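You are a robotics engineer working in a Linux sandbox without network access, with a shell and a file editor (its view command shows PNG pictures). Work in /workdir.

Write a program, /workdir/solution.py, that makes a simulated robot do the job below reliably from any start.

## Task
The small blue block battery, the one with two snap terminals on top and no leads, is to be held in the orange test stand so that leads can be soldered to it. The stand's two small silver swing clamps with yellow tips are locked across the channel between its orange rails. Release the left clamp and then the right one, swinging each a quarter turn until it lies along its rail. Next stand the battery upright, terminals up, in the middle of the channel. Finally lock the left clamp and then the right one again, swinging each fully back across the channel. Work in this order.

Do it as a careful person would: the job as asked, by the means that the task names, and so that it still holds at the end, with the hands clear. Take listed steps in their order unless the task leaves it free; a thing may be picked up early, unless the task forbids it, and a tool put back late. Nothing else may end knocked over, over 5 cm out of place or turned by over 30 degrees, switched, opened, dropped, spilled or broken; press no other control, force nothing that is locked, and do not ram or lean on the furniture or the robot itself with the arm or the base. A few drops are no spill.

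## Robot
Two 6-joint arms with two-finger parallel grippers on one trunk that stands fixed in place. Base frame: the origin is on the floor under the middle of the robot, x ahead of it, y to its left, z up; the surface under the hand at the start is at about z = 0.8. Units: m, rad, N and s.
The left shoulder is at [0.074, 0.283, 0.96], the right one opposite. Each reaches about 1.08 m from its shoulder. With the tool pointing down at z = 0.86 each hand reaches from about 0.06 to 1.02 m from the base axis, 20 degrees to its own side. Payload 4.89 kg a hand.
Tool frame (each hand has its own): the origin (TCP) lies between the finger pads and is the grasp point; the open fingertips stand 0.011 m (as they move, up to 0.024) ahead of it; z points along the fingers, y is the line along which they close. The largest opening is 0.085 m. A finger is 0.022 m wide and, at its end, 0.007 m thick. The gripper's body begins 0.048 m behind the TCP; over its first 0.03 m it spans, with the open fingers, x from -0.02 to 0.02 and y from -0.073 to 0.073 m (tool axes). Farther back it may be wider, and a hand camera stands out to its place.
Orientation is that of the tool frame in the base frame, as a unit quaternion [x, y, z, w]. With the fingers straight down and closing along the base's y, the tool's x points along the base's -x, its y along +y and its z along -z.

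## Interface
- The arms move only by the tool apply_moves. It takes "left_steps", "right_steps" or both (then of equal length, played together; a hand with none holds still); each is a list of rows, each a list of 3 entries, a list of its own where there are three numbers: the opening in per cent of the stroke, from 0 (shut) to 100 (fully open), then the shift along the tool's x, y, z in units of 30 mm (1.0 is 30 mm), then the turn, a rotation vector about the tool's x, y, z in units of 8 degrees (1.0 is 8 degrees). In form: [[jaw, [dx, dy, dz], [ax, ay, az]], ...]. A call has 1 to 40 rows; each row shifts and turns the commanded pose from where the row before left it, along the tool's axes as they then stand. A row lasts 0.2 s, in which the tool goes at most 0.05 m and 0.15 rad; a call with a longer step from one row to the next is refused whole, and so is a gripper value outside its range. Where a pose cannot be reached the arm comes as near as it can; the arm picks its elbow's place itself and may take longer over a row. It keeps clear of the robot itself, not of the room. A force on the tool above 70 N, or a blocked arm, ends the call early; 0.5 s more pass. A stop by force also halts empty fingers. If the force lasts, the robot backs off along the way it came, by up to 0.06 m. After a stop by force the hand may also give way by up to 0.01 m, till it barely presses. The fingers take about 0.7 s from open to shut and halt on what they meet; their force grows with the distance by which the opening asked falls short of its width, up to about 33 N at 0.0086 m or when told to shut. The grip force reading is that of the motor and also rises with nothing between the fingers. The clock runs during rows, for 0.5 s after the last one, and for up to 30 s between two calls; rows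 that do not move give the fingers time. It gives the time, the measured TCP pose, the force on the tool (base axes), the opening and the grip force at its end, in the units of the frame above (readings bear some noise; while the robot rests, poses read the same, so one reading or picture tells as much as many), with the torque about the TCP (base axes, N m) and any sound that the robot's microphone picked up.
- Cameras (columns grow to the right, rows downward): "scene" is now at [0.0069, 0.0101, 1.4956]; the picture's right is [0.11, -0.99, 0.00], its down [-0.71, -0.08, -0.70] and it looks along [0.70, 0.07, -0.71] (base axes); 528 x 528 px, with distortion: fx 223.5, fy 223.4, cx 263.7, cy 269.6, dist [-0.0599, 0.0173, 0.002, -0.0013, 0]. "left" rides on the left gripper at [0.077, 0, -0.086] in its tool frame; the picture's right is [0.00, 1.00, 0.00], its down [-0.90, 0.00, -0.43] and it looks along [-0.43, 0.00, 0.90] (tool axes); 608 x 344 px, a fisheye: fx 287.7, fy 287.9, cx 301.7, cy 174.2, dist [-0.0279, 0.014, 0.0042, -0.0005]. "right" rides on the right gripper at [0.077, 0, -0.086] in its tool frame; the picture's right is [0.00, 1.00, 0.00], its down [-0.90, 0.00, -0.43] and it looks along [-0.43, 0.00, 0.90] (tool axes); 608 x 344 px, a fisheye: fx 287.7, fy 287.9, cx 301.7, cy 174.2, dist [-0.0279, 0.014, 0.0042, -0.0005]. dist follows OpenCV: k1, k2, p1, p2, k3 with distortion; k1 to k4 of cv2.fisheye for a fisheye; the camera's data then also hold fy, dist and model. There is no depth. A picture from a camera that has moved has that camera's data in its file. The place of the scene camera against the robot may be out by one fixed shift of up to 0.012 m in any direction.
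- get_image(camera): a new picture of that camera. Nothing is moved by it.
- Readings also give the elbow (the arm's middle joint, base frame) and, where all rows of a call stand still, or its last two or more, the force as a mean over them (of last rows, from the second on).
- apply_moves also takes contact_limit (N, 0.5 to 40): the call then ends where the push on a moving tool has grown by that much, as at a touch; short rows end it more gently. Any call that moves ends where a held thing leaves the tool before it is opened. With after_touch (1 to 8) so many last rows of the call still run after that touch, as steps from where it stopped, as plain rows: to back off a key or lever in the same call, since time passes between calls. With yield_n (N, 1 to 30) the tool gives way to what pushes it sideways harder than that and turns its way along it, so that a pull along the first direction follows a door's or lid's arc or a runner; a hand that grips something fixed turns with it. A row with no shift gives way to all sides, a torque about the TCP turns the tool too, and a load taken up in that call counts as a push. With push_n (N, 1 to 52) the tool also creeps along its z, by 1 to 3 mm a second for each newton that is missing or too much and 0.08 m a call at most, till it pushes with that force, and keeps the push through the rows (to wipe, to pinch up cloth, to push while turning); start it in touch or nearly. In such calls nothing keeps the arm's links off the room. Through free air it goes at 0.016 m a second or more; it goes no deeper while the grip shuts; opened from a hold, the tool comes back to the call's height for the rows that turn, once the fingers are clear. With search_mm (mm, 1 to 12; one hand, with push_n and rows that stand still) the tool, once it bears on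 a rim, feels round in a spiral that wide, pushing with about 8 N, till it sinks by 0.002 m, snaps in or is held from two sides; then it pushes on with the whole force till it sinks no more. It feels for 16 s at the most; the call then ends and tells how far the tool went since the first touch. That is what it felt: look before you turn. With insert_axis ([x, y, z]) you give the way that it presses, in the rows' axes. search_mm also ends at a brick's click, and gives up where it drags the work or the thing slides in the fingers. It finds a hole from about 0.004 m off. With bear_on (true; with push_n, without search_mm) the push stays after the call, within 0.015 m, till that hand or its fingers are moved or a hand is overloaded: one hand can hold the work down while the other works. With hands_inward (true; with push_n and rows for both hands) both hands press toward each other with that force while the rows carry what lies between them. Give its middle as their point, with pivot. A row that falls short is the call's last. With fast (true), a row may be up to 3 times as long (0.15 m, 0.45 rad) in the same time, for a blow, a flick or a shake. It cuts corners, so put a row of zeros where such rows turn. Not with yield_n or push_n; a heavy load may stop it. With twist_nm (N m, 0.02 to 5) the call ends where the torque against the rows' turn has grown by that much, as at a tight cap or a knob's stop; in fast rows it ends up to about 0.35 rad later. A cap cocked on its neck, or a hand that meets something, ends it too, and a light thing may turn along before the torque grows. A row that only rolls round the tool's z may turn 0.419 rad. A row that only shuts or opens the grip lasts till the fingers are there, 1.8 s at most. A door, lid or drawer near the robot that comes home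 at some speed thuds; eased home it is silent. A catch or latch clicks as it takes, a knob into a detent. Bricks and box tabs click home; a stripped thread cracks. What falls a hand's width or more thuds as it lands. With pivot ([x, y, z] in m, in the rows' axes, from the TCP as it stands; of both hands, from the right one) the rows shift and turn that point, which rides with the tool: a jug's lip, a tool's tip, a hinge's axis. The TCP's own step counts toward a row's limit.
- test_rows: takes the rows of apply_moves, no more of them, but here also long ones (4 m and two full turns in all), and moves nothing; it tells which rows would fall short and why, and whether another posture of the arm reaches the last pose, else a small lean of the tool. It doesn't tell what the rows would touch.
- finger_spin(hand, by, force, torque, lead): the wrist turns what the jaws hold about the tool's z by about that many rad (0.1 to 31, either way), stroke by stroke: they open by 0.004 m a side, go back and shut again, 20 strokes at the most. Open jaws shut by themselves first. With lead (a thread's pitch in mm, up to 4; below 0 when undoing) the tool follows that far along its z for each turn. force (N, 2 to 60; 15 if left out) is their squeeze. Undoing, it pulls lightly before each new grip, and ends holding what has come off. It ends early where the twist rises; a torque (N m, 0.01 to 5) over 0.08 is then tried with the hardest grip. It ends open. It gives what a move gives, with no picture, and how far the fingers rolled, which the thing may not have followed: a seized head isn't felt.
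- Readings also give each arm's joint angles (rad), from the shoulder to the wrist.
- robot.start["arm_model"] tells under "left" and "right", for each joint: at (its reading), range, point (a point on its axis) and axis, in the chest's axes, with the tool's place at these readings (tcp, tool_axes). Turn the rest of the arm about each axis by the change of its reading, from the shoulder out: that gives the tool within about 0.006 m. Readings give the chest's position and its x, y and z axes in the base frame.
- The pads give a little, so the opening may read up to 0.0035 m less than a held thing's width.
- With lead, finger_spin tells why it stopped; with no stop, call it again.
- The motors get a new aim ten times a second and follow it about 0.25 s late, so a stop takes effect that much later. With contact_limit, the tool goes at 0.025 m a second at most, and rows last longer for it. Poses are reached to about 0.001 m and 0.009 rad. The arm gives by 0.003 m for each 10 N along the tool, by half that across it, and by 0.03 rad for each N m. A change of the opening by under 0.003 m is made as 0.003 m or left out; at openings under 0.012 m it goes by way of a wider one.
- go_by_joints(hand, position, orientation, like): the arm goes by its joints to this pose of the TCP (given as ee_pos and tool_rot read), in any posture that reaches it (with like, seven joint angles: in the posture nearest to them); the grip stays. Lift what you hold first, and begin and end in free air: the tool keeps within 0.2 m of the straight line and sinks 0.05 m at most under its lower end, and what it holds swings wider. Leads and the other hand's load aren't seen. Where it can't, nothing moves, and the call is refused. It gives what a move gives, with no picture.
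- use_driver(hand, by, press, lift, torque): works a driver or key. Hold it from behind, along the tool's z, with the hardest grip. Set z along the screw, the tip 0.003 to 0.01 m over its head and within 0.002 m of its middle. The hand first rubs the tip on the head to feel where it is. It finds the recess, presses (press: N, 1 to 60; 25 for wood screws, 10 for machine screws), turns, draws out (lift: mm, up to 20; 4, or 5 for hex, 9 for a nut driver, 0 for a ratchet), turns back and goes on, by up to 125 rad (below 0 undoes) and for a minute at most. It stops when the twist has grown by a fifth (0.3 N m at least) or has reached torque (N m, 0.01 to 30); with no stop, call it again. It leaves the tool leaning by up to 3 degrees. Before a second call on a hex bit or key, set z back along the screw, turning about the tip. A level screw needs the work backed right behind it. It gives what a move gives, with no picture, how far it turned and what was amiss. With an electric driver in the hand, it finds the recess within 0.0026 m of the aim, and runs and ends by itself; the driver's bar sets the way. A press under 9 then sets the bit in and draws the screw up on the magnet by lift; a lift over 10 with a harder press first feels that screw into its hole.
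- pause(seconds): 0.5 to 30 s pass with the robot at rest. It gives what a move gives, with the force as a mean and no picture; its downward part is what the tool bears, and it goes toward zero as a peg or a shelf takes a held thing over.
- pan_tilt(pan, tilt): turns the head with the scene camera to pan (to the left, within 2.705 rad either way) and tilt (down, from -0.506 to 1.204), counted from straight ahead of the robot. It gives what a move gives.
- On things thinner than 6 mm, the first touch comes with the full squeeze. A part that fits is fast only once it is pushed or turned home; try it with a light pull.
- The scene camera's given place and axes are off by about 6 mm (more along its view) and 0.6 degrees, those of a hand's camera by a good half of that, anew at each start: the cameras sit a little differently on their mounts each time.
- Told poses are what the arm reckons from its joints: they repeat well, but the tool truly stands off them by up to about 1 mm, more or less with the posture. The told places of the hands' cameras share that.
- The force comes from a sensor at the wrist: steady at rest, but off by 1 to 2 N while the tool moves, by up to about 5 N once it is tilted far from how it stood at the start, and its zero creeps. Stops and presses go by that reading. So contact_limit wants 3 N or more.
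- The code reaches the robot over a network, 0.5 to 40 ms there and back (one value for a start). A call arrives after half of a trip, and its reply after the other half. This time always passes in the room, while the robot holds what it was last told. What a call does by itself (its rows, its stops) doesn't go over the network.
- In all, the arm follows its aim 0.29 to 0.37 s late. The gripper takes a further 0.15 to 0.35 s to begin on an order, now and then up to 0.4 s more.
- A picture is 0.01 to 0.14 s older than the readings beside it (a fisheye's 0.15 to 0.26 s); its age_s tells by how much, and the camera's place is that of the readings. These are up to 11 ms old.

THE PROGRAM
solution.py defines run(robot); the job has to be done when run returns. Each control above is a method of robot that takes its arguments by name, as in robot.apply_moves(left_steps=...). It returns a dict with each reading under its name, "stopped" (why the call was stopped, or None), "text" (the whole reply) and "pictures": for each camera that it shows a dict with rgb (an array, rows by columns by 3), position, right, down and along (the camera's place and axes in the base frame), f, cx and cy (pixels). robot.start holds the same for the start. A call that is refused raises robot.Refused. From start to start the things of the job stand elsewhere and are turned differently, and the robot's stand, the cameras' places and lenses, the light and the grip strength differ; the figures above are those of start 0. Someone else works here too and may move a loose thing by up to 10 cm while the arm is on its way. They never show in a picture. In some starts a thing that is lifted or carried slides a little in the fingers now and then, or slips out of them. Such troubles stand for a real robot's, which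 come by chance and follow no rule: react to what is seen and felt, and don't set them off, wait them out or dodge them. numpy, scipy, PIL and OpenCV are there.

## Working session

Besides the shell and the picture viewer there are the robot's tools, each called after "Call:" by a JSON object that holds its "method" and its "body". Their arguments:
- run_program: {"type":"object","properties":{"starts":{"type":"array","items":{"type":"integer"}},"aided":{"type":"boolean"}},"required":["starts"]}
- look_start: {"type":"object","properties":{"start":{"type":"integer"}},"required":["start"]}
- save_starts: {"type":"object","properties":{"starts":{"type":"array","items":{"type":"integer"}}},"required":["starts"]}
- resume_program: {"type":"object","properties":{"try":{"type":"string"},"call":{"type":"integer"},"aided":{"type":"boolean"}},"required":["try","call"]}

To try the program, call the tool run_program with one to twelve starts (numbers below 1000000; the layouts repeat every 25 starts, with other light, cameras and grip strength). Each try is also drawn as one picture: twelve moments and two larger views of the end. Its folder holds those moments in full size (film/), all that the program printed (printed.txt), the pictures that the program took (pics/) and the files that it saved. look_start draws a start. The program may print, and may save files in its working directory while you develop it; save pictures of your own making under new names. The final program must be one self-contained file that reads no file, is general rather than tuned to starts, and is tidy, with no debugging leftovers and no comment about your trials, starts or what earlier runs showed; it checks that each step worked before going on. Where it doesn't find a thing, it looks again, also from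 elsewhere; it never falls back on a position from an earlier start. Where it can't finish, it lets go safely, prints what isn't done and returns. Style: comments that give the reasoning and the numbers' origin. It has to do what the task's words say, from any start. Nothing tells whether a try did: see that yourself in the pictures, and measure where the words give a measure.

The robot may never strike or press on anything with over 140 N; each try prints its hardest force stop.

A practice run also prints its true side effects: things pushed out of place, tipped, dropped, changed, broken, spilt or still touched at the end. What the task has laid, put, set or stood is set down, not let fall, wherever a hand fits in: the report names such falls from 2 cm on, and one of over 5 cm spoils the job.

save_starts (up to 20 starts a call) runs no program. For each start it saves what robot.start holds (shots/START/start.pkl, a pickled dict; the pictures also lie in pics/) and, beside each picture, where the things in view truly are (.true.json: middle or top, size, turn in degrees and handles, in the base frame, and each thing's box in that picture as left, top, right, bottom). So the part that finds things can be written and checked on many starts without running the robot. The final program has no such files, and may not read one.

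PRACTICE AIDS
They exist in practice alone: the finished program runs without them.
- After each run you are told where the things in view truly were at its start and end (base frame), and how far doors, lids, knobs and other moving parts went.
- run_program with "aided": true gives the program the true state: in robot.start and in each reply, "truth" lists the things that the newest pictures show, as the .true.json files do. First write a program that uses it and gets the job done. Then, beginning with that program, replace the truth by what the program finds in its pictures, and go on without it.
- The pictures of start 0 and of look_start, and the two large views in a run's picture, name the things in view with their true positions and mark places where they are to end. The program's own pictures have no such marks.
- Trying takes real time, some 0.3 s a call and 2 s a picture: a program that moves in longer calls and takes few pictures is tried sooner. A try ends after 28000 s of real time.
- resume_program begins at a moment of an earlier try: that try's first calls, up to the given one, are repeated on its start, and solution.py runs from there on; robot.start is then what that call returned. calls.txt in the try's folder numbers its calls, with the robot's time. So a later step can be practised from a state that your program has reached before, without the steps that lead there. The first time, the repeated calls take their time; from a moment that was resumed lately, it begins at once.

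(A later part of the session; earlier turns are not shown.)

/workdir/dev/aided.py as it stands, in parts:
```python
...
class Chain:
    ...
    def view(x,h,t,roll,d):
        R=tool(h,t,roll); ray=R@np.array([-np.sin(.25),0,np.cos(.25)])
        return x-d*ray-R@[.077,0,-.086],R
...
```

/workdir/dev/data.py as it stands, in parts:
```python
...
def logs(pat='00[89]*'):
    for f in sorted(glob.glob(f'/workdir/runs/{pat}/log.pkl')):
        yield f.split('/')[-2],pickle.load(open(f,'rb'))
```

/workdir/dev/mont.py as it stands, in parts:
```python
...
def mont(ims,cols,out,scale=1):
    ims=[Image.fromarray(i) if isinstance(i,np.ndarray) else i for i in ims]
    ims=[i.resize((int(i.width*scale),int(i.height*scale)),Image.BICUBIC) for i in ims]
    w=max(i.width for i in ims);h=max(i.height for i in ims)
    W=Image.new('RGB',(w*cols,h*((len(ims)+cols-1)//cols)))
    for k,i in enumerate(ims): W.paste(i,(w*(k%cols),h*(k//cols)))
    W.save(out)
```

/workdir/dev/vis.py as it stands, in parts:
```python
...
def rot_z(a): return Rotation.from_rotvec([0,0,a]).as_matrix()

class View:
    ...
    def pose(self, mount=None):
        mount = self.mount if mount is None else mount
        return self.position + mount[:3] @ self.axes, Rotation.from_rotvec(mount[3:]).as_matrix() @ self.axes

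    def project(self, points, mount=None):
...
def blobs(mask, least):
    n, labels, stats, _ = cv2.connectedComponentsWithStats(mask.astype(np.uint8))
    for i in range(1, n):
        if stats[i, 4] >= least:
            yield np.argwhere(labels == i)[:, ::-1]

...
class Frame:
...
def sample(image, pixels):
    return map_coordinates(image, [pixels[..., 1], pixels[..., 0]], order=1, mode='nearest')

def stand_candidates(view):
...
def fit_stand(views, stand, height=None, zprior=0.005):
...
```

```bash
cd /workdir; cat dev/aided.py; cat dev/data.py; cat dev/mont.py
```

```text
import numpy as np, cv2, pickle
from scipy.spatial.transform import Rotation as Rot

def down(yaw, tilt=0.0):
    """tool pointing down; camera side (tool +x) toward -heading; tilt>0 leans fingers toward heading"""
    R = np.array([[-1,0,0],[0,1,0],[0,0,-1.0]])
    return Rot.from_euler('z',yaw).as_matrix() @ Rot.from_euler('y',-tilt).as_matrix() @ R

class Arm:
    def __init__(s, robot, hand):
        s.r=robot; s.h=hand; s.last=robot.start; s.jaw=100
    @property
    def p(s): return np.array(s.last[s.h+'_ee_pos'])
    @property
    def R(s): return Rot.from_quat(s.last[s.h+'_tool_rot']).as_matrix()
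    def rows(s, way, step=0.04, turn=0.13):
        p,R=s.p,s.R; out=[]
        for q,Q in way:
            q=np.array(q,float)
            rv=Rot.from_matrix(R.T@Q).as_rotvec()
            n=max(1,int(np.ceil(max(np.linalg.norm(q-p)/step,np.linalg.norm(rv)/turn))))
            d=(q-p)/n
            for i in range(n):
                out.append([s.jaw,list(R.T@d/0.03),list(np.degrees(rv/n)/8)])
                R=R@Rot.from_rotvec(rv/n).as_matrix()
            p=q
        return out
    def go(s,q,Q=None,step=0.04,**kw):
        return s.path([(q,s.R if Q is None else Q)],step=step,**kw)
    def path(s,way,step=0.04,turn=0.13,**kw):
        rows=s.rows(way,step,turn)
        for i in range(0,len(rows),40):
            s.last=s.r.apply_moves(**{s.h+'_steps':rows[i:i+40]},**kw)
            if s.last['stopped']: print('STOP',s.last['stopped']); break
        return s.last
    def grip(s,jaw):
        s.jaw=jaw
        s.last=s.r.apply_moves(**{s.h+'_steps':[[jaw,[0,0,0],[0,0,0]]]})
        return s.last
    def pic(s,cam=None):
        cam=cam or s.h
        r=s.r.get_image(camera=cam)
        return r['pictures'][cam]
def truth(rep,name):
    t=rep['truth']
    if isinstance(t,dict): t=t['things']
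    for x in t:
        if x['name']==name: return x
import numpy as np
from scipy.spatial.transform import Rotation as Rot
def rot(axis,a):
    x,y,z=axis; K=np.array([[0,-z,y],[z,0,-x],[-y,x,0]])
    return np.eye(3)+np.sin(a)*K+(1-np.cos(a))*K@K
class Chain:
    def __init__(s,start,hand):
        m=start['arm_model'][hand]; C=np.array(start['chest axes']).T; o=np.array(start['chest position'])
        s.idx=[i for i in range(7) if np.linalg.norm(m['axis'][i])>.5]
        s.at=np.array(m['at'])[s.idx]; s.range=np.array(m['range'])[s.idx]
        s.pt=np.array(m['point'])[s.idx]@C.T+o; s.ax=np.array(m['axis'])[s.idx]@C.T; s.ax/=np.linalg.norm(s.ax,axis=1)[:,None]
        s.tcp=C@m['tcp']+o; s.R=C@np.array(m['tool_axes']).T
    def fk(s,q):
        R=np.eye(3);t=np.zeros(3);P=[];A=[]
        for p,a,d in zip(s.pt,s.ax,q-s.at):
            P.append(R@p+t);A.append(R@a)
            r=rot(a,d); t=t+R@(p-r@p); R=R@r
        return R@s.tcp+t,R@s.R,np.array(P),np.array(A)
    def ik(s,p,R,q):
        q=q.copy()
        for i in range(60):
            x,Q,P,A=s.fk(q); e=np.r_[p-x,0.3*Rot.from_matrix(R@Q.T).as_rotvec()]
            if np.linalg.norm(e)<2e-4: return q
            J=np.r_[np.cross(A,x-P).T,0.3*A.T]
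            d=J.T@np.linalg.solve(J@J.T+1e-4*np.eye(6),e)
            q=np.clip(q+d*min(1,0.4/np.abs(d).max()),*s.range.T)
        return None
def tool(h,t=0,roll=0): return down(h,t)@Rot.from_euler('z',-roll).as_matrix()
def run(robot):
    LOG=[]
    try: job(robot,LOG)
    finally: pickle.dump(LOG,open('log.pkl','wb'))
def job(robot,LOG):
    ch=truth(robot.start,'test stand channel'); c=np.array(ch['top']); H=np.radians(ch['yaw']+90); H=(H+np.pi)%(2*np.pi)-np.pi
    S=Rot.from_euler('z',H).as_matrix()
    chains={h:Chain(robot.start,h) for h in ('left','right')}
    hand=min(chains,key=lambda h:np.linalg.norm((chains[h].pt[0]-c)[:2])); K=chains[hand]
    other='left' if hand=='right' else 'right'
    a=Arm(robot,hand); b=Arm(robot,other)
    b.path([(np.r_[b.p[:2],1.18],b.R),([0.4,0.42 if other=='left' else -0.42,1.18],down(0))]); a.last=b.last
    def ok(p,R):
        q=K.ik(p,R,K.at); return q is not None and q[2]>0.3
    def least(f,t0=0):
        for t in np.radians(np.arange(t0,60,3)):
            if all(ok(p,R) for p,R in f(t)): return t
    def snap(tag,cam=None):
        cam=cam or hand
        r=robot.get_image(camera=cam); p=r['pictures'][cam]
        T=[t for t in r['truth'] if t['name'] in('block battery','left stand clamp','right stand clamp')]
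        LOG.append(dict(tag=tag,pic=p,truth=T,tcp=a.p,R=a.R,w=a.last[hand+'_gripper_width'],c=c,H=H)); 
        return {**a.last,'truth':r['truth']}
    def view(x,h,t,roll,d):
        R=tool(h,t,roll); ray=R@np.array([-np.sin(.25),0,np.cos(.25)])
        return x-d*ray-R@[.077,0,-.086],R
    def look(tag,x,h,roll,d,t0=0,extra=0):
        t=least(lambda t:[view(x,h,t,roll,d)],t0)+extra
        a.go(*view(x,h,t,roll,d)); a.last=robot.pause(seconds=.5); return snap(tag)
    look('far',c,H,0,.26)
    look('s0',c,H,0,.18,extra=.35); look('s1',c,H,-1.0,.18); look('s2',c,H,np.pi/2,.17)
    def swing(piv,ang,sg):
        a.jaw=0
        A=np.array([np.cos(np.radians(ang)),np.sin(np.radians(ang))]); B=sg*np.array([-A[1],A[0]])
        def P(x,y,z,t):
            R=tool(H,t,np.pi/2); u,v=np.array(piv)+x*A+y*B
            return c+S@[u+0.009*np.tan(t),v,z+0.007*np.sin(t)]-0.024*R[:,2],R
        arc=[(.019,-.021),(.019,-.0145)]+[(.024*np.cos(t),.024*np.sin(t)) for t in np.radians([-20,0,20,35])]+[(.020,.019)]
        t=least(lambda t:[P(x,y,z,t) for x,y in arc+[(.008,.019)] for z in (.008,.06)])
        a.go(*P(*arc[0],.065,t)); a.go(*P(*arc[0],.025,t)); a.go(*P(*arc[0],.008,t),step=.003,contact_limit=5)
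        a.path([P(*q,.008,t) for q in arc[1:]],step=.003)
        r=a.r.apply_moves(**{hand+'_steps':a.rows([P(.007,.019,.008,t)],.0005)},contact_limit=6); a.last=r
        print('swing',hand,round(np.degrees(t)),bool(r['stopped']),np.round((a.p-P(0,.019,.008,t)[0])@S[:,:2]@A*1000,1))
        a.path([P(.021,.019,.008,t),P(.021,.019,.065,t)],step=.01)
    swing((-.021,.0215),0,1); look('relL',c,H,np.pi/2,.19)
    swing((.021,-.0215),180,1); look('relR',c,H,np.pi/2,.19)
    tp=least(lambda t:[(c+[0,0,z]-.012*tool(H,t)[:,2],tool(H,t)) for z in (.035,.09)])
    bt=truth(robot.start,'block battery'); a.jaw=100
    r=snap('scene','scene'); bt=truth(r,'block battery') or bt
    for attempt in range(3):
        x=np.array(bt['centre']); az=np.arctan2(*(x-K.pt[0])[1::-1])
        r=look('bfar',x,az,0,.28); bt=truth(r,'block battery'); x=np.array(bt['centre']); print('bat',bt)
        if bt['tilt']>5: return
        h=az+(np.radians(bt['yaw'])-az+np.pi/2)%np.pi-np.pi/2
        r=look('bnear',x,h,0,.18); bt=truth(r,'block battery'); print('bat',bt['centre'],bt['yaw'])
        if np.linalg.norm(bt['centre']-x)>.003: continue
        R=tool(h,tp); g=np.r_[x[:2],.835]-.012*R[:,2]
        a.jaw=55; a.go(g+[0,0,.045],R); a.last=robot.pause(seconds=.5); r=snap('above'); bt=truth(r,'block battery'); print('bat',bt['centre'],bt['yaw'])
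        if np.linalg.norm(bt['centre']-x)>.003: continue
        a.go(g,R,step=.005,contact_limit=5); r=snap('around'); bt=truth(r,'block battery'); print('bat',bt['centre'],bt['yaw'])
        a.grip(0); snap('shut')
        def held(tag):
            a.last=robot.pause(seconds=.5); r=snap(tag); bt=truth(r,'block battery')
            print(tag,r['clock'],r[hand+'_gripper_width'],r[hand+'_finger_force'],bt and (np.round(a.R.T@(bt['centre']-a.p)*1000),bt['tilt'],bt['centre']),[l for l in r['text'].split('\n') if 'sound' in l])
            return r[hand+'_gripper_width']>.01
        held('held0')
        a.go(g+[0,0,.085],R,step=.02)
        if not held('held1'): continue
        R=tool(H,tp); g=c+[0,0,.035]-.012*R[:,2]
        a.go(g+[0,0,.045],R,step=.025)
        if not held('held2'): continue
        a.go(g+[0,0,.006],R,step=.01)
        if not held('held3'): continue
        a.go(g-[0,0,.006],R,step=.0005,contact_limit=4); print('down',np.round((a.p-g)*1000,1),a.last[hand+'_ft_force'])
        a.grip(40); a.go(g+[0,0,.05],R,step=.01); break
    else: return
    r=look('placed',c+[0,0,.02],H,0,.18); print(truth(r,'block battery'))
    look('placed2',c+[0,0,.02],H,np.pi/2,.19)
    swing((-.021,.0215),90,-1); look('lockL',c,H,0,.2)
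    swing((.021,-.0215),270,-1); r=look('lockR',c,H,0,.2); print(truth(r,'block battery'))
import pickle,json,glob,numpy as np
def shots():
    for s in sorted(int(x.split('/')[-1]) for x in glob.glob('/workdir/shots/*')):
        d=pickle.load(open(f'/workdir/shots/{s}/start.pkl','rb'))
        T={t['name']:t for c in ['scene','left','right'] for t in json.load(open(f'/workdir/shots/{s}/pics/000_{c}.true.json'))['things']}
        yield s,d,T
def logs(pat='00[89]*'):
    for f in sorted(glob.glob(f'/workdir/runs/{pat}/log.pkl')):
        yield f.split('/')[-2],pickle.load(open(f,'rb'))
import sys,pickle,numpy as np
from PIL import Image
def mont(ims,cols,out,scale=1):
    ims=[Image.fromarray(i) if isinstance(i,np.ndarray) else i for i in ims]
    ims=[i.resize((int(i.width*scale),int(i.height*scale)),Image.BICUBIC) for i in ims]
    w=max(i.width for i in ims);h=max(i.height for i in ims)
    W=Image.new('RGB',(w*cols,h*((len(ims)+cols-1)//cols)))
    for k,i in enumerate(ims): W.paste(i,(w*(k%cols),h*(k//cols)))
    W.save(out)
```

```bash
cd /workdir; cat dev/vis.py; cat dev/t7.py; cat dev/t8.py
```

```text
import cv2
import numpy as np
from scipy.ndimage import map_coordinates
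from scipy.optimize import least_squares
from scipy.spatial.transform import Rotation

BENCH_Z=0.8
LEDGE=0.04
def rot_z(a): return Rotation.from_rotvec([0,0,a]).as_matrix()

class View:
    def __init__(self, picture):
        self.__dict__.update(position=np.array(picture["position"], float),
            axes=np.array([picture["right"], picture["down"], picture["along"]], float))
        self.matrix = np.array([[picture["f"], 0, picture["cx"]], [0, picture["fy"], picture["cy"]], [0, 0, 1.0]])
        self.dist = np.array(picture["dist"], float)
        self.fisheye = picture["model"] == "fisheye"
        rgb = picture["rgb"].astype(np.float32)
        some = rgb[::4, ::4].reshape(-1, 3)
        light = some.mean(1)
        grey = np.median(some[(light >= np.median(light)) & (some.max(1) < 250)], axis=0)
        self.rgb = rgb / grey
        r, g, b = cv2.split(cv2.GaussianBlur(self.rgb, (0, 0), 0.7))
        self.orange = r - (g + b) / 2
        self.blue = b - (r + g) / 2
        self.is_orange = (r - b > 0.25 * r) & (r - b > 0.08) & (g - b < 0.42 * (r - b)) & (g - b > 0.04 * (r - b))
        self.is_blue = (b - r > 0.2 * b) & (b - r > 0.07) & (g - r < 0.48 * (b - r))
        self.mount = np.zeros(6)

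    def pose(self, mount=None):
        mount = self.mount if mount is None else mount
        return self.position + mount[:3] @ self.axes, Rotation.from_rotvec(mount[3:]).as_matrix() @ self.axes

    def project(self, points, mount=None):
        position, axes = self.pose(mount)
        x, y, z = ((np.reshape(points, (-1, 3)) - position) @ axes.T).T
        k = self.dist
        if self.fisheye:
            r = np.hypot(x, y) + 1e-12
            t = np.arctan2(r, z)
            s = t * np.polyval([k[3], k[2], k[1], k[0], 1], t * t) / r
            x, y = x * s, y * s
        else:
            z = np.maximum(z, 1e-3)
            x, y = x / z, y / z
            r2 = x * x + y * y
            s = np.polyval([k[4], k[1], k[0], 1], r2)
            x, y = (x * s + 2 * k[2] * x * y + k[3] * (r2 + 2 * x * x), y * s + k[2] * (r2 + 2 * y * y) + 2 * k[3] * x * y)
        return np.stack([x, y, np.ones_like(x)], 1) @ self.matrix[:2].T

    def rays(self, pixels):
        undistort = cv2.fisheye.undistortPoints if self.fisheye else cv2.undistortPoints
        flat = undistort(np.array(pixels, float).reshape(-1, 1, 2), self.matrix, self.dist)[:, 0]
        rays = np.c_[flat, np.ones(len(flat))] @ self.pose()[1]
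        return rays / np.linalg.norm(rays, axis=1)[:, None]

    def on_plane(self, pixels, z):
        position, rays = self.pose()[0], self.rays(pixels)
        return position + rays * ((z - position[2]) / np.minimum(rays[:, 2], -1e-3))[:, None]

def blobs(mask, least):
    n, labels, stats, _ = cv2.connectedComponentsWithStats(mask.astype(np.uint8))
    for i in range(1, n):
        if stats[i, 4] >= least:
            yield np.argwhere(labels == i)[:, ::-1]

GAP,LIP_IN,LIP_OUT,LIP_Z,RAIL_END,RAIL_FOOT=0.007,0.018,0.0238,0.0035,0.046,-0.03
PIVOT={'left':np.array([-0.021,0.0215,0]),'right':np.array([0.021,-0.0215,0])}
LOCKED={'left':0.0,'right':np.pi}
RAILS=[([a*s,-RAIL_END,lo],[LIP_OUT*s,RAIL_END,hi]) for s in (-1,1) for a,lo,hi in ((GAP,RAIL_FOOT,0),(LIP_IN,0,LIP_Z))]
CLAMP=[([-0.003,-0.003,0.003],[0.0225,0.003,0.0055]),([0.0083,-0.0015,0.005],[0.0215,0.0015,0.0175])]

class Frame:
    def __init__(self, origin, axes): self.origin=np.array(origin,float); self.axes=axes
    def to_base(self,p): return self.origin+np.asarray(p)@self.axes.T
    def to_local(self,p): return (np.asarray(p)-self.origin)@self.axes
    @property
    def heading(self): return np.arctan2(self.axes[1,0],self.axes[0,0])

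def cast(frame, boxes, eye, rays):
    eye, rays = frame.to_local(eye), rays @ frame.axes + 1e-12
    depth = np.full(len(rays), np.inf); top = np.zeros(len(rays), bool)
    for one, other in boxes:
        a, b = (one - eye) / rays, (other - eye) / rays
        enter = np.minimum(a, b); near = enter.max(1)
        hit = (near < np.maximum(a, b).min(1)) & (near < depth)
        depth[hit] = near[hit]; top[hit] = enter[hit].argmax(1) == 2
    return depth, top

def sample(image, pixels):
    return map_coordinates(image, [pixels[..., 1], pixels[..., 0]], order=1, mode='nearest')

def stand_candidates(view):
    z=BENCH_Z+LEDGE-0.005
    found=[]
    distance=(view.position[2]-z)
    gap=max(3,int(0.02*view.matrix[0,0]/distance)|1)
    for px in blobs(cv2.morphologyEx(view.is_orange.astype(np.uint8),cv2.MORPH_CLOSE,np.ones((gap,gap))),20):
        px=px[view.is_orange[px[:,1],px[:,0]]]
        if len(px)<20: continue
        xy=view.on_plane(px,z)[:,:2]; middle=np.r_[np.median(xy,0),z+0.005]
        if np.hypot(*middle[:2])>1.5: continue
        size=max(cv2.minAreaRect(xy.astype(np.float32))[1])
        if not 0.06<size<0.2: continue
        score,frame=match_stand(view,middle,np.radians(np.arange(0,180,6)))
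        found.append((score,frame))
    return sorted(found,key=lambda f:-f[0])

def match_stand(view, middle, headings):
    eye=view.pose()[0]
    centre=view.project(middle)[0]
    scale=view.matrix[0,0]/np.linalg.norm(middle-eye)
    step=max(1.0,0.0012*scale)
    half,slack=int(0.075*scale/step),int(0.025*scale/step)
    grid=lambda n: centre+step*np.stack(np.meshgrid(*[np.arange(-n,n+1)]*2),-1)
    seen=sample(np.maximum(view.orange,0),grid(half+slack)).astype(np.float32)
    rays=view.rays(grid(half))
    best=(-1,None)
    for heading in headings:
        depth,top=cast(Frame(middle,rot_z(heading)),RAILS,eye,rays)
        drawn=(np.isfinite(depth)*0.5+top*0.5).reshape(2*half+1,-1).astype(np.float32)
        _,score,_,at=cv2.minMaxLoc(cv2.matchTemplate(seen,cv2.GaussianBlur(drawn,(0,0),0.8),cv2.TM_CCOEFF_NORMED))
        if score>best[0]:
            place=view.on_plane(centre+step*(np.array(at)-slack),middle[2])[0]
            if np.cos(heading)*place[0]+np.sin(heading)*place[1]<0: heading+=np.pi
            best=(score,Frame(place,rot_z(heading)))
    return best

def rail_edges():
    rows=[]
    for s in (-1,1):
        for v in np.arange(-0.042,0.043,0.002):
            if abs(v+s*0.0215)>0.007:
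                rows+=[[s*GAP,v,0,-s,0,0],[s*LIP_OUT,v,LIP_Z,s,0,0]]
        for e in (-1,1):
            rows+=[[s*u,e*RAIL_END,LIP_Z*(u>LIP_IN),0,e,0] for u in (0.009,0.0105,0.012,0.0135,0.015,0.02,0.021,0.022)]
    rows=np.array(rows); return rows[:,:3],rows[:,3:]

def find_edges(view, stand, reach):
    points,outward=rail_edges()
    at=view.project(stand.to_base(points))
    along=view.project(stand.to_base(points+0.001*np.cross(outward,[0,0,1])))-at
    normal=along[:,::-1]*[1,-1]/np.linalg.norm(along,axis=1)[:,None]
    normal*=np.sign(np.sum(normal*(view.project(stand.to_base(points+0.001*outward))-at),1))[:,None]
    offsets=np.arange(-reach,reach+0.01,0.1)
    line=at[:,None]+offsets[:,None]*normal[:,None]
    drop=sum(sample(view.orange,line-normal[:,None]+k*along[:,None])-sample(view.orange,line+normal[:,None]+k*along[:,None]) for k in (-0.7,0,0.7))/3
    best=drop.argmax(1); strength=drop.max(1)
    good=(best>0)&(best<len(offsets)-1)&(strength>0.3*np.percentile(strength,80))
    return points[good],line[np.arange(len(at)),best][good],normal[good]

def fit_stand(views, stand, height=None, zprior=0.005):
    def misses(x, edges):
        frame=Frame(x[:3],rot_z(x[3]))
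        return np.concatenate([np.sum((view.project(frame.to_base(p),x[4:])-at)*n,1) for view,(p,at,n) in zip(views,edges)])
    edges=[find_edges(v,match_stand(v,stand.origin,stand.heading+np.radians([-3,0,3]))[1],4) for v in views]
    x=np.r_[stand.origin,stand.heading,views[0].mount]
    spread=np.r_[zprior,[0.004]*3,[0.007]*3]
    for reach in (3,2,2):
        x=least_squares(lambda x: np.r_[misses(x,edges),3*np.r_[x[2]-stand.origin[2],x[4:]]/spread],x,loss='soft_l1',f_scale=0.5,x_scale=0.001).x
        for v in views: v.mount=x[4:]
        edges=[find_edges(v,Frame(x[:3],rot_z(x[3])),reach) for v in views]
    m=misses(x,edges)
    return Frame(x[:3],rot_z(x[3])),x[4:],np.median(np.abs(m)),len(m)/len(views)/len(rail_edges()[0])

def clamp_angle(view, stand, side, hidden=None):
    u,v=np.meshgrid(np.arange(GAP+0.001,LIP_OUT-0.0007,0.0005),np.arange(-RAIL_END+0.001,RAIL_END-0.001,0.0005))
    u,v=np.r_[u.ravel(),-u.ravel()],np.r_[v.ravel(),v.ravel()]
    points=stand.to_base(np.c_[u,v,LIP_Z*(np.abs(u)>LIP_IN)])
    eye=view.pose()[0]; pixels=view.project(points)
    orange=sample(view.orange,pixels)
    covered=np.clip(1-orange/np.median(orange),0,1)-0.5
    use=(v*PIVOT[side][1]>0)&(sample(view.blue,pixels)<0.05)
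    rays,covered=(points-eye)[use],covered[use]
    angles=np.radians(np.arange(-10,101,2)); scores=[]
    for a in angles:
        depth,_=cast(Frame(stand.to_base(PIVOT[side]),stand.axes@rot_z(LOCKED[side]+a)),CLAMP,eye,rays)
        scores.append(covered[depth<1].sum())
    return angles[np.argmax(scores)],max(scores)
from data import *; from vis import *; import time
for s,d,T in shots():
  c=np.array(T['test stand channel']['top']); o=f'{s} '
  for cam in ('scene','left','right'):
    F=stand_candidates(View(d['pictures'][cam]))
    o+=cam[0]+': '+' '.join('%.2f(%s)'%(sc,'%.0f,%.0f'%(1000*np.linalg.norm(f.origin-c),(np.degrees(f.heading)-T['test stand channel']['yaw']-90+180)%360-180) if np.linalg.norm(f.origin-c)<.06 else 'X') for sc,f in F[:2])+' | '
  print(o)
from data import *; from vis import *; import time,sys
for n,L in logs(*sys.argv[1:]):
    D={l['tag']:l for l in L}; c=L[0]['c']; H=L[0]['H']
    sc,f=stand_candidates(View(D['far']['pic']))[0]
    V=[View(D[k]['pic']) for k in ('far','s0','s1','s2')]
    t=time.time(); st,m,r,k=fit_stand(V,f,zprior=1)
    print(n,'%.2f'%sc,np.round((st.origin-c)@rot_z(H)*1000,1),'%.2f'%np.degrees(st.heading-H),np.round(m*1000,1),'%.2f %.2f %.1fs'%(r,k,time.time()-t))
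    o=''
    for k in ('s2','relL','relR','placed','lockL','lockR'):
        if k not in D: continue
        v=View(D[k]['pic']); v.mount=m
        for side in ('left','right'):
            a,sc=clamp_angle(v,st,side); tr=[t['now'] for t in D[k]['truth'] if t['name'].startswith(side)]
            o+='%d/%s(%d) '%(round(np.degrees(a)),int(90-tr[0]) if tr else '?',sc)
    print('    ',o)
```

```bash
cd /workdir/dev; cat > t9.py <<'E'
from data import *; from mont import mont
for n,L in logs('009_start3'):
    print([l['tag'] for l in L])
    D={l['tag']:l for l in L}
    mont([D[k]['pic']['rgb'] for k in ('far','s2','bfar','bnear','above','around','held1','held3','placed','placed2','lockL','lockR')],3,'/tmp/m.png')
    print(D['bnear']['truth'])
E
python t9.py; cat ../shots/0/pics/000_scene.true.json | python -c "
import json,sys
for t in json.load(sys.stdin)['things']: print(t['name'],t.get('centre') or t.get('top'),t.get('size'),t.get('yaw'))"
```

```text
['far', 's0', 's1', 's2', 'relL', 'relR', 'scene', 'bfar', 'bnear', 'above', 'around', 'shut', 'held0', 'held1', 'held2', 'held3', 'placed', 'placed2', 'lockL', 'lockR']
[{'name': 'right stand clamp', 'centre': [0.357, -1.201, 0.848], 'handles': [[0.352, -1.201, 0.853]], 'moves': 'turns', 'axis': [0.0, 0.0, -1.0], 'pivot': [0.368, -1.201, 0.844], 'now': -0.0, 'shut_open': [0.0, 90.0]}, {'name': 'block battery', 'centre': [0.156, -0.795, 0.824], 'size': [0.026, 0.018, 0.048], 'yaw': -13.0, 'tilt': 0, 'foot_top_z': [0.8, 0.848]}]
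left stand clamp [0.769, 0.211, 0.848] None None
right stand clamp [0.791, 0.168, 0.848] None None
block battery [0.344, 0.102, 0.824] [0.026, 0.018, 0.048] 62.0
test stand channel [0.78, 0.19, 0.84] [0.092, 0.036] -90.0
first motor bell [0.643, -0.091, 0.815] None None
first brushless motor [0.663, -0.09, 0.817] [0.09, 0.033, 0.011] -85.0
motor lead [0.658, -0.08, 0.814] None None
motor lead [0.654, -0.071, 0.812] None None
motor lead [0.649, -0.068, 0.809] None None
second motor bell [0.648, -0.156, 0.815] None None
second brushless motor [0.667, -0.15, 0.816] [0.054, 0.029, 0.011] -71.0
servo horn [0.601, 0.376, 0.84] None None
third motor bell [0.641, -0.214, 0.815] None None
third brushless motor [0.66, -0.212, 0.816] [0.05, 0.029, 0.011] -85.0
motor lead [0.645, -0.226, 0.808] None None
motor lead [0.643, -0.22, 0.804] None None
```

View /tmp/m.png

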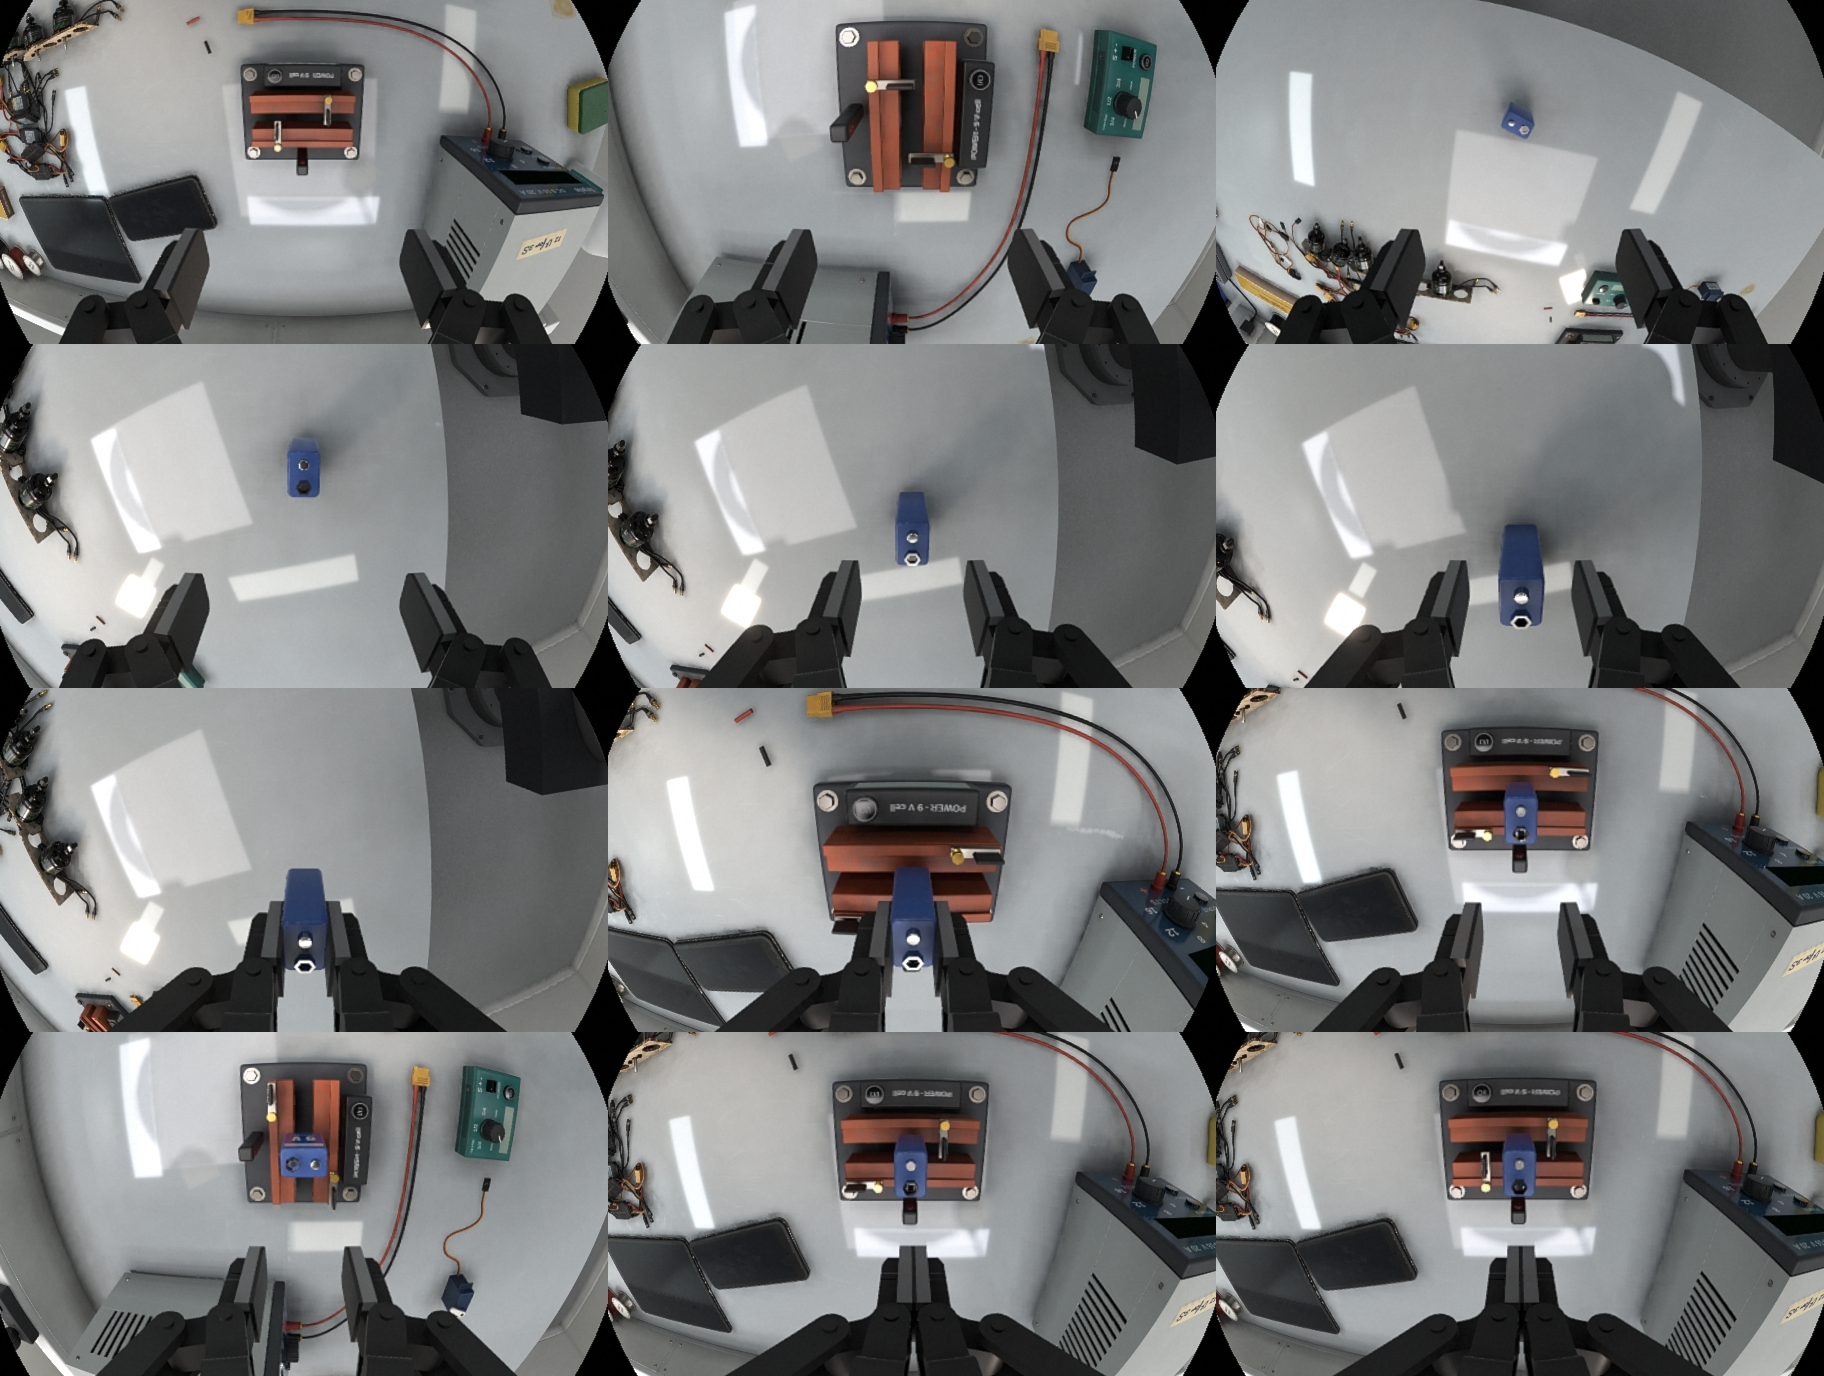

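View /workdir/start0/pics/000_scene.png

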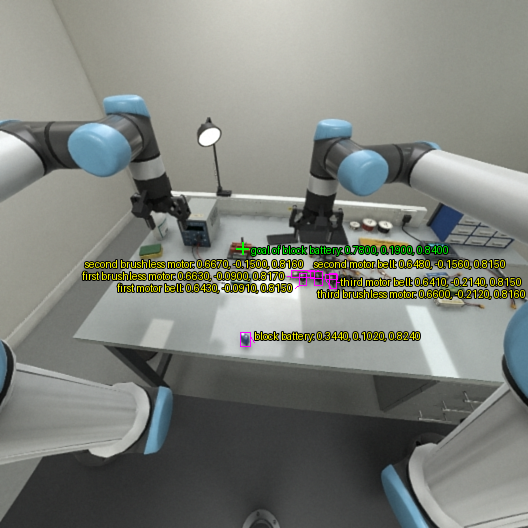

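```bash
cd /workdir/dev; cat > bat.py <<'E'
from vis import *
HALF=np.array([0.013,0.00875,0.0225]); ROUND=0.002
class Outline:
    def __init__(self, view, pixels):
        self.view=view; self.eye=view.pose()[0]; self.pixels=pixels
        x0,y0=pixels.min(0)-3; x1,y1=pixels.max(0)+3
        grid=np.stack(np.meshgrid(np.arange(x0,x1,0.25),np.arange(y0,y1,0.25)),-1)
        own=np.zeros(view.blue.shape,np.uint8); own[pixels[:,1],pixels[:,0]]=1
        near=cv2.dilate(own,np.ones((5,5))).astype(np.float32)
        level=cv2.dilate(view.blue*own,np.ones((7,7)))
        inside=(sample(view.blue,grid)>0.5*sample(level,grid))&(sample(near,grid)>0.5)
        hull=cv2.convexHull(grid[inside].astype(np.float32))[:,0]
        rays=view.rays(hull)
        self.ray=rays.mean(0); self.ray/=np.linalg.norm(self.ray)
        across=np.linalg.svd(self.ray[None])[2][1:]
        turns=np.linspace(0,2*np.pi,48,endpoint=False)
        sides=np.c_[np.cos(turns),np.sin(turns)]@across
        reach=((rays/(rays@self.ray)[:,None])@sides.T).max(0)
        normals=sides-reach[:,None]*self.ray
        self.normals=normals/np.linalg.norm(normals,axis=1)[:,None]
    def misses(self, frame, half=None, rnd=None):
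        half=HALF if half is None else half; rnd=ROUND if rnd is None else rnd
        return self.normals@(frame.origin-self.eye)+np.abs(self.normals@frame.axes)@(half-rnd)+rnd
    def at_height(self,z):
        return self.eye+self.ray*(z-self.eye[2])/min(self.ray[2],-1e-3)
UPRIGHT=np.eye(3); FLAT=np.array([[1,0,0],[0,0,-1],[0,1,0.]]); SIDE=np.array([[0,0,-1],[0,1,0],[1,0,0.]])
def fit_resting(o, rest, floor):
    z=floor+np.abs(rest[2])@HALF
    make=lambda x: Frame([x[0],x[1],z],rot_z(x[2])@rest)
    fits=[least_squares(lambda x:1000*o.misses(make(x)),np.r_[o.at_height(z)[:2],a],x_scale=[1e-3,1e-3,.1],max_nfev=20) for a in np.arange(4)*np.pi/4]
    b=min(fits,key=lambda f:f.cost)
    return make(b.x),np.sqrt(np.mean(b.fun**2))
def blue_outlines(view,least=12):
    for px in blobs(view.is_blue,least):
        yield Outline(view,px)
E
cat > t10.py <<'E'
from data import *; from bat import *; import time,sys
OS=[]
for n,L in logs():
    D={l['tag']:l for l in L}; c=L[0]['c']; H=L[0]['H']
    sc,f=stand_candidates(View(D['far']['pic']))[0]
    st,m,r,k=fit_stand([View(D[k]['pic']) for k in ('far','s0','s1','s2')],f)
    for l in L:
        if l['tag'] not in ('bfar','bnear','above','around','placed','placed2'): continue
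        T=[t for t in l['truth'] if t['name']=='block battery']
        if not T or T[0]['tilt']>3: continue
        T=T[0]; v=View(l['pic']); v.mount=m; fl=T['foot_top_z'][0]
        os_=[o for o in blue_outlines(v,60)]
        o=min(os_,key=lambda o:np.linalg.norm(o.at_height(fl+.022)-T['centre']))
        OS.append((o,T,fl))
        R=[fit_resting(o,r,fl) for r in (UPRIGHT,FLAT,SIDE)]
        print(n,l['tag'],np.round((R[0][0].origin-T['centre'])[:2]*1000,1),'%.1f'%((np.degrees(R[0][0].heading)-T['yaw']+90)%180-90),np.round([r[1] for r in R],2),len(os_))
def f(x):
    out=[]
    for o,T,fl in OS:
        fr=Frame([*T['centre'][:2],fl+x[2]],rot_z(np.radians(T['yaw'])))
        r=o.misses(fr,x[:3],x[3]); A=o.normals[:,:2]; out.append(r-A@np.linalg.lstsq(A,r,rcond=None)[0])
    return np.concatenate(out)*1000
r=least_squares(f,np.r_[HALF,ROUND],x_scale=1e-3); print(r.x*1000,np.std(r.fun))
E
python t10.py
```

```text
008_start8 bfar [ 0.6 -1.1] -0.7 [0.73 6.73 5.65] 2
008_start8 bnear [ 0.2 -1.2] -1.0 [0.49 5.38 4.2 ] 1
008_start8 above [ 0.2 -1.2] -0.4 [0.31 2.89 1.3 ] 2
008_start8 around [ 0.5 -1.2] -0.6 [0.24 6.34 4.45] 2
008_start8 placed [ 1.1 -0.6] 0.4 [0.67 2.42 0.63] 1
008_start8 placed2 [0.7 0.3] 0.8 [0.7  4.69 4.08] 2
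009_start11 bfar [0.1 0.2] -1.0 [0.63 6.13 4.76] 1
009_start11 bnear [0.  0.2] -0.6 [0.39 5.24 4.04] 1
009_start11 above [0.4 0.4] -0.6 [0.36 3.01 2.08] 1
009_start11 around [0.  0.1] -0.5 [0.38 2.07 0.58] 1
009_start11 placed [2.3 0.4] 0.1 [1.06 5.8  4.74] 1
009_start11 placed2 [0.1 1.5] 0.8 [1.46 6.84 5.88] 2
009_start13 bfar [ 1.4 -1. ] 0.5 [0.57 5.95 4.62] 2
009_start13 bnear [ 1.3 -0.8] -0.0 [0.29 4.99 3.87] 2
009_start13 above [ 1.3 -0.8] 0.5 [0.28 2.68 1.74] 2
009_start13 around [ 1.4 -0.5] 0.5 [0.23 2.16 0.73] 2
009_start13 placed [ 3. -0.] -0.0 [0.99 5.57 4.57] 1
009_start13 placed2 [0.8 4.9] -2.6 [3.33 7.66 6.45] 3
009_start21 bfar [-0.2  0.6] -1.5 [0.67 6.85 5.79] 2
009_start21 bnear [-0.1  0.9] -0.7 [0.45 5.35 4.16] 1
009_start21 above [-0.3  0.7] -0.8 [0.49 2.61 1.65] 1
009_start21 around [-0.1  0.8] -0.6 [0.47 2.5  0.99] 1
009_start21 placed [1.1 1.2] 0.9 [0.82 3.73 2.85] 1
009_start21 placed2 [-2.5  3.7] 0.8 [3.2  7.77 6.53] 3
009_start22 bfar [0.9 0.1] 1.6 [0.59 6.09 4.69] 3
009_start22 bnear [ 0.8 -0.5] 1.0 [0.44 5.32 4.15] 3
009_start22 above [0.9 0.2] 0.9 [0.39 2.93 2.04] 3
009_start22 around [0.2 0.4] 1.3 [0.49 2.05 0.54] 2
009_start22 placed [ 1.8 -0.5] 0.3 [0.71 4.23 3.28] 4
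009_start22 placed2 [1.2 1.6] 1.3 [1.73 6.87 5.88] 2
009_start3 bfar [-1.1 -0. ] -2.0 [0.47 6.28 5.21] 3
009_start3 bnear [-0.9  0.3] -0.5 [0.28 5.01 3.85] 1
009_start3 above [-0.9  0.3] -0.0 [0.29 2.62 1.67] 1
009_start3 around [-0.8  0.4] -0.1 [0.25 2.36 0.96] 1
009_start3 placed [-0.7 -1.8] 0.2 [0.73 5.23 4.23] 1
009_start3 placed2 [3.3 0.1] 0.3 [3.08 7.46 6.25] 3
009_start9 bfar [0.2 0.7] 0.4 [0.74 6.79 5.72] 2
009_start9 bnear [-0.1  0.6] -0.8 [0.45 5.63 4.44] 1
009_start9 above [-0.2  0.7] -0.8 [0.38 3.08 2.15] 1
009_start9 around [-0.2  0.9] -0.7 [0.42 2.93 2.04] 1
009_start9 bfar [0.1 0.8] 0.2 [0.72 6.8  5.7 ] 3
009_start9 bnear [0.  0.6] -0.6 [0.41 5.48 4.31] 1
009_start9 above [-0.5  0.8] -0.7 [0.45 3.22 2.31] 1
009_start9 around [-0.4  0.7] -0.8 [0.37 3.12 2.23] 1
009_start9 bfar [-0.1  0.6] 0.2 [0.71 6.81 5.71] 3
009_start9 bnear [-0.   0.8] -0.6 [0.42 5.53 4.34] 1
009_start9 above [-0.3  0.8] -0.5 [0.42 3.13 2.21] 1
009_start9 around [-0.4  0.7] -1.0 [0.43 3.1  2.2 ] 1
[13.16021962  8.38076171 23.77170997  3.99622382] 0.7503510748897734
```

```bash
cd /workdir/dev; cat > t11.py <<'E'
from data import *; from bat import *; from mont import mont
ims=[]
for n,L in logs():
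    D={l['tag']:l for l in L}
    for k in ('bnear','held3','placed','placed2'):
        if k not in D or n[-2:] in ('t9','22','11'): continue
        v=View(D[k]['pic']); T=[t for t in D[k]['truth'] if t['name']=='block battery'][0]
        x,y=v.project(T['centre'])[0].astype(int); s=np.s_[max(0,y-70):y+70,x-60:x+60]
        ims+= [D[k]['pic']['rgb'][s], np.dstack([np.clip(v.blue[s]*600+60,0,255),np.clip(v.blue[s]*600+60,0,255),v.is_blue[s]*255]).astype(np.uint8)]
mont(ims,8,'/tmp/m.png',2)
E
python t11.py
```

```text
(no output)
```

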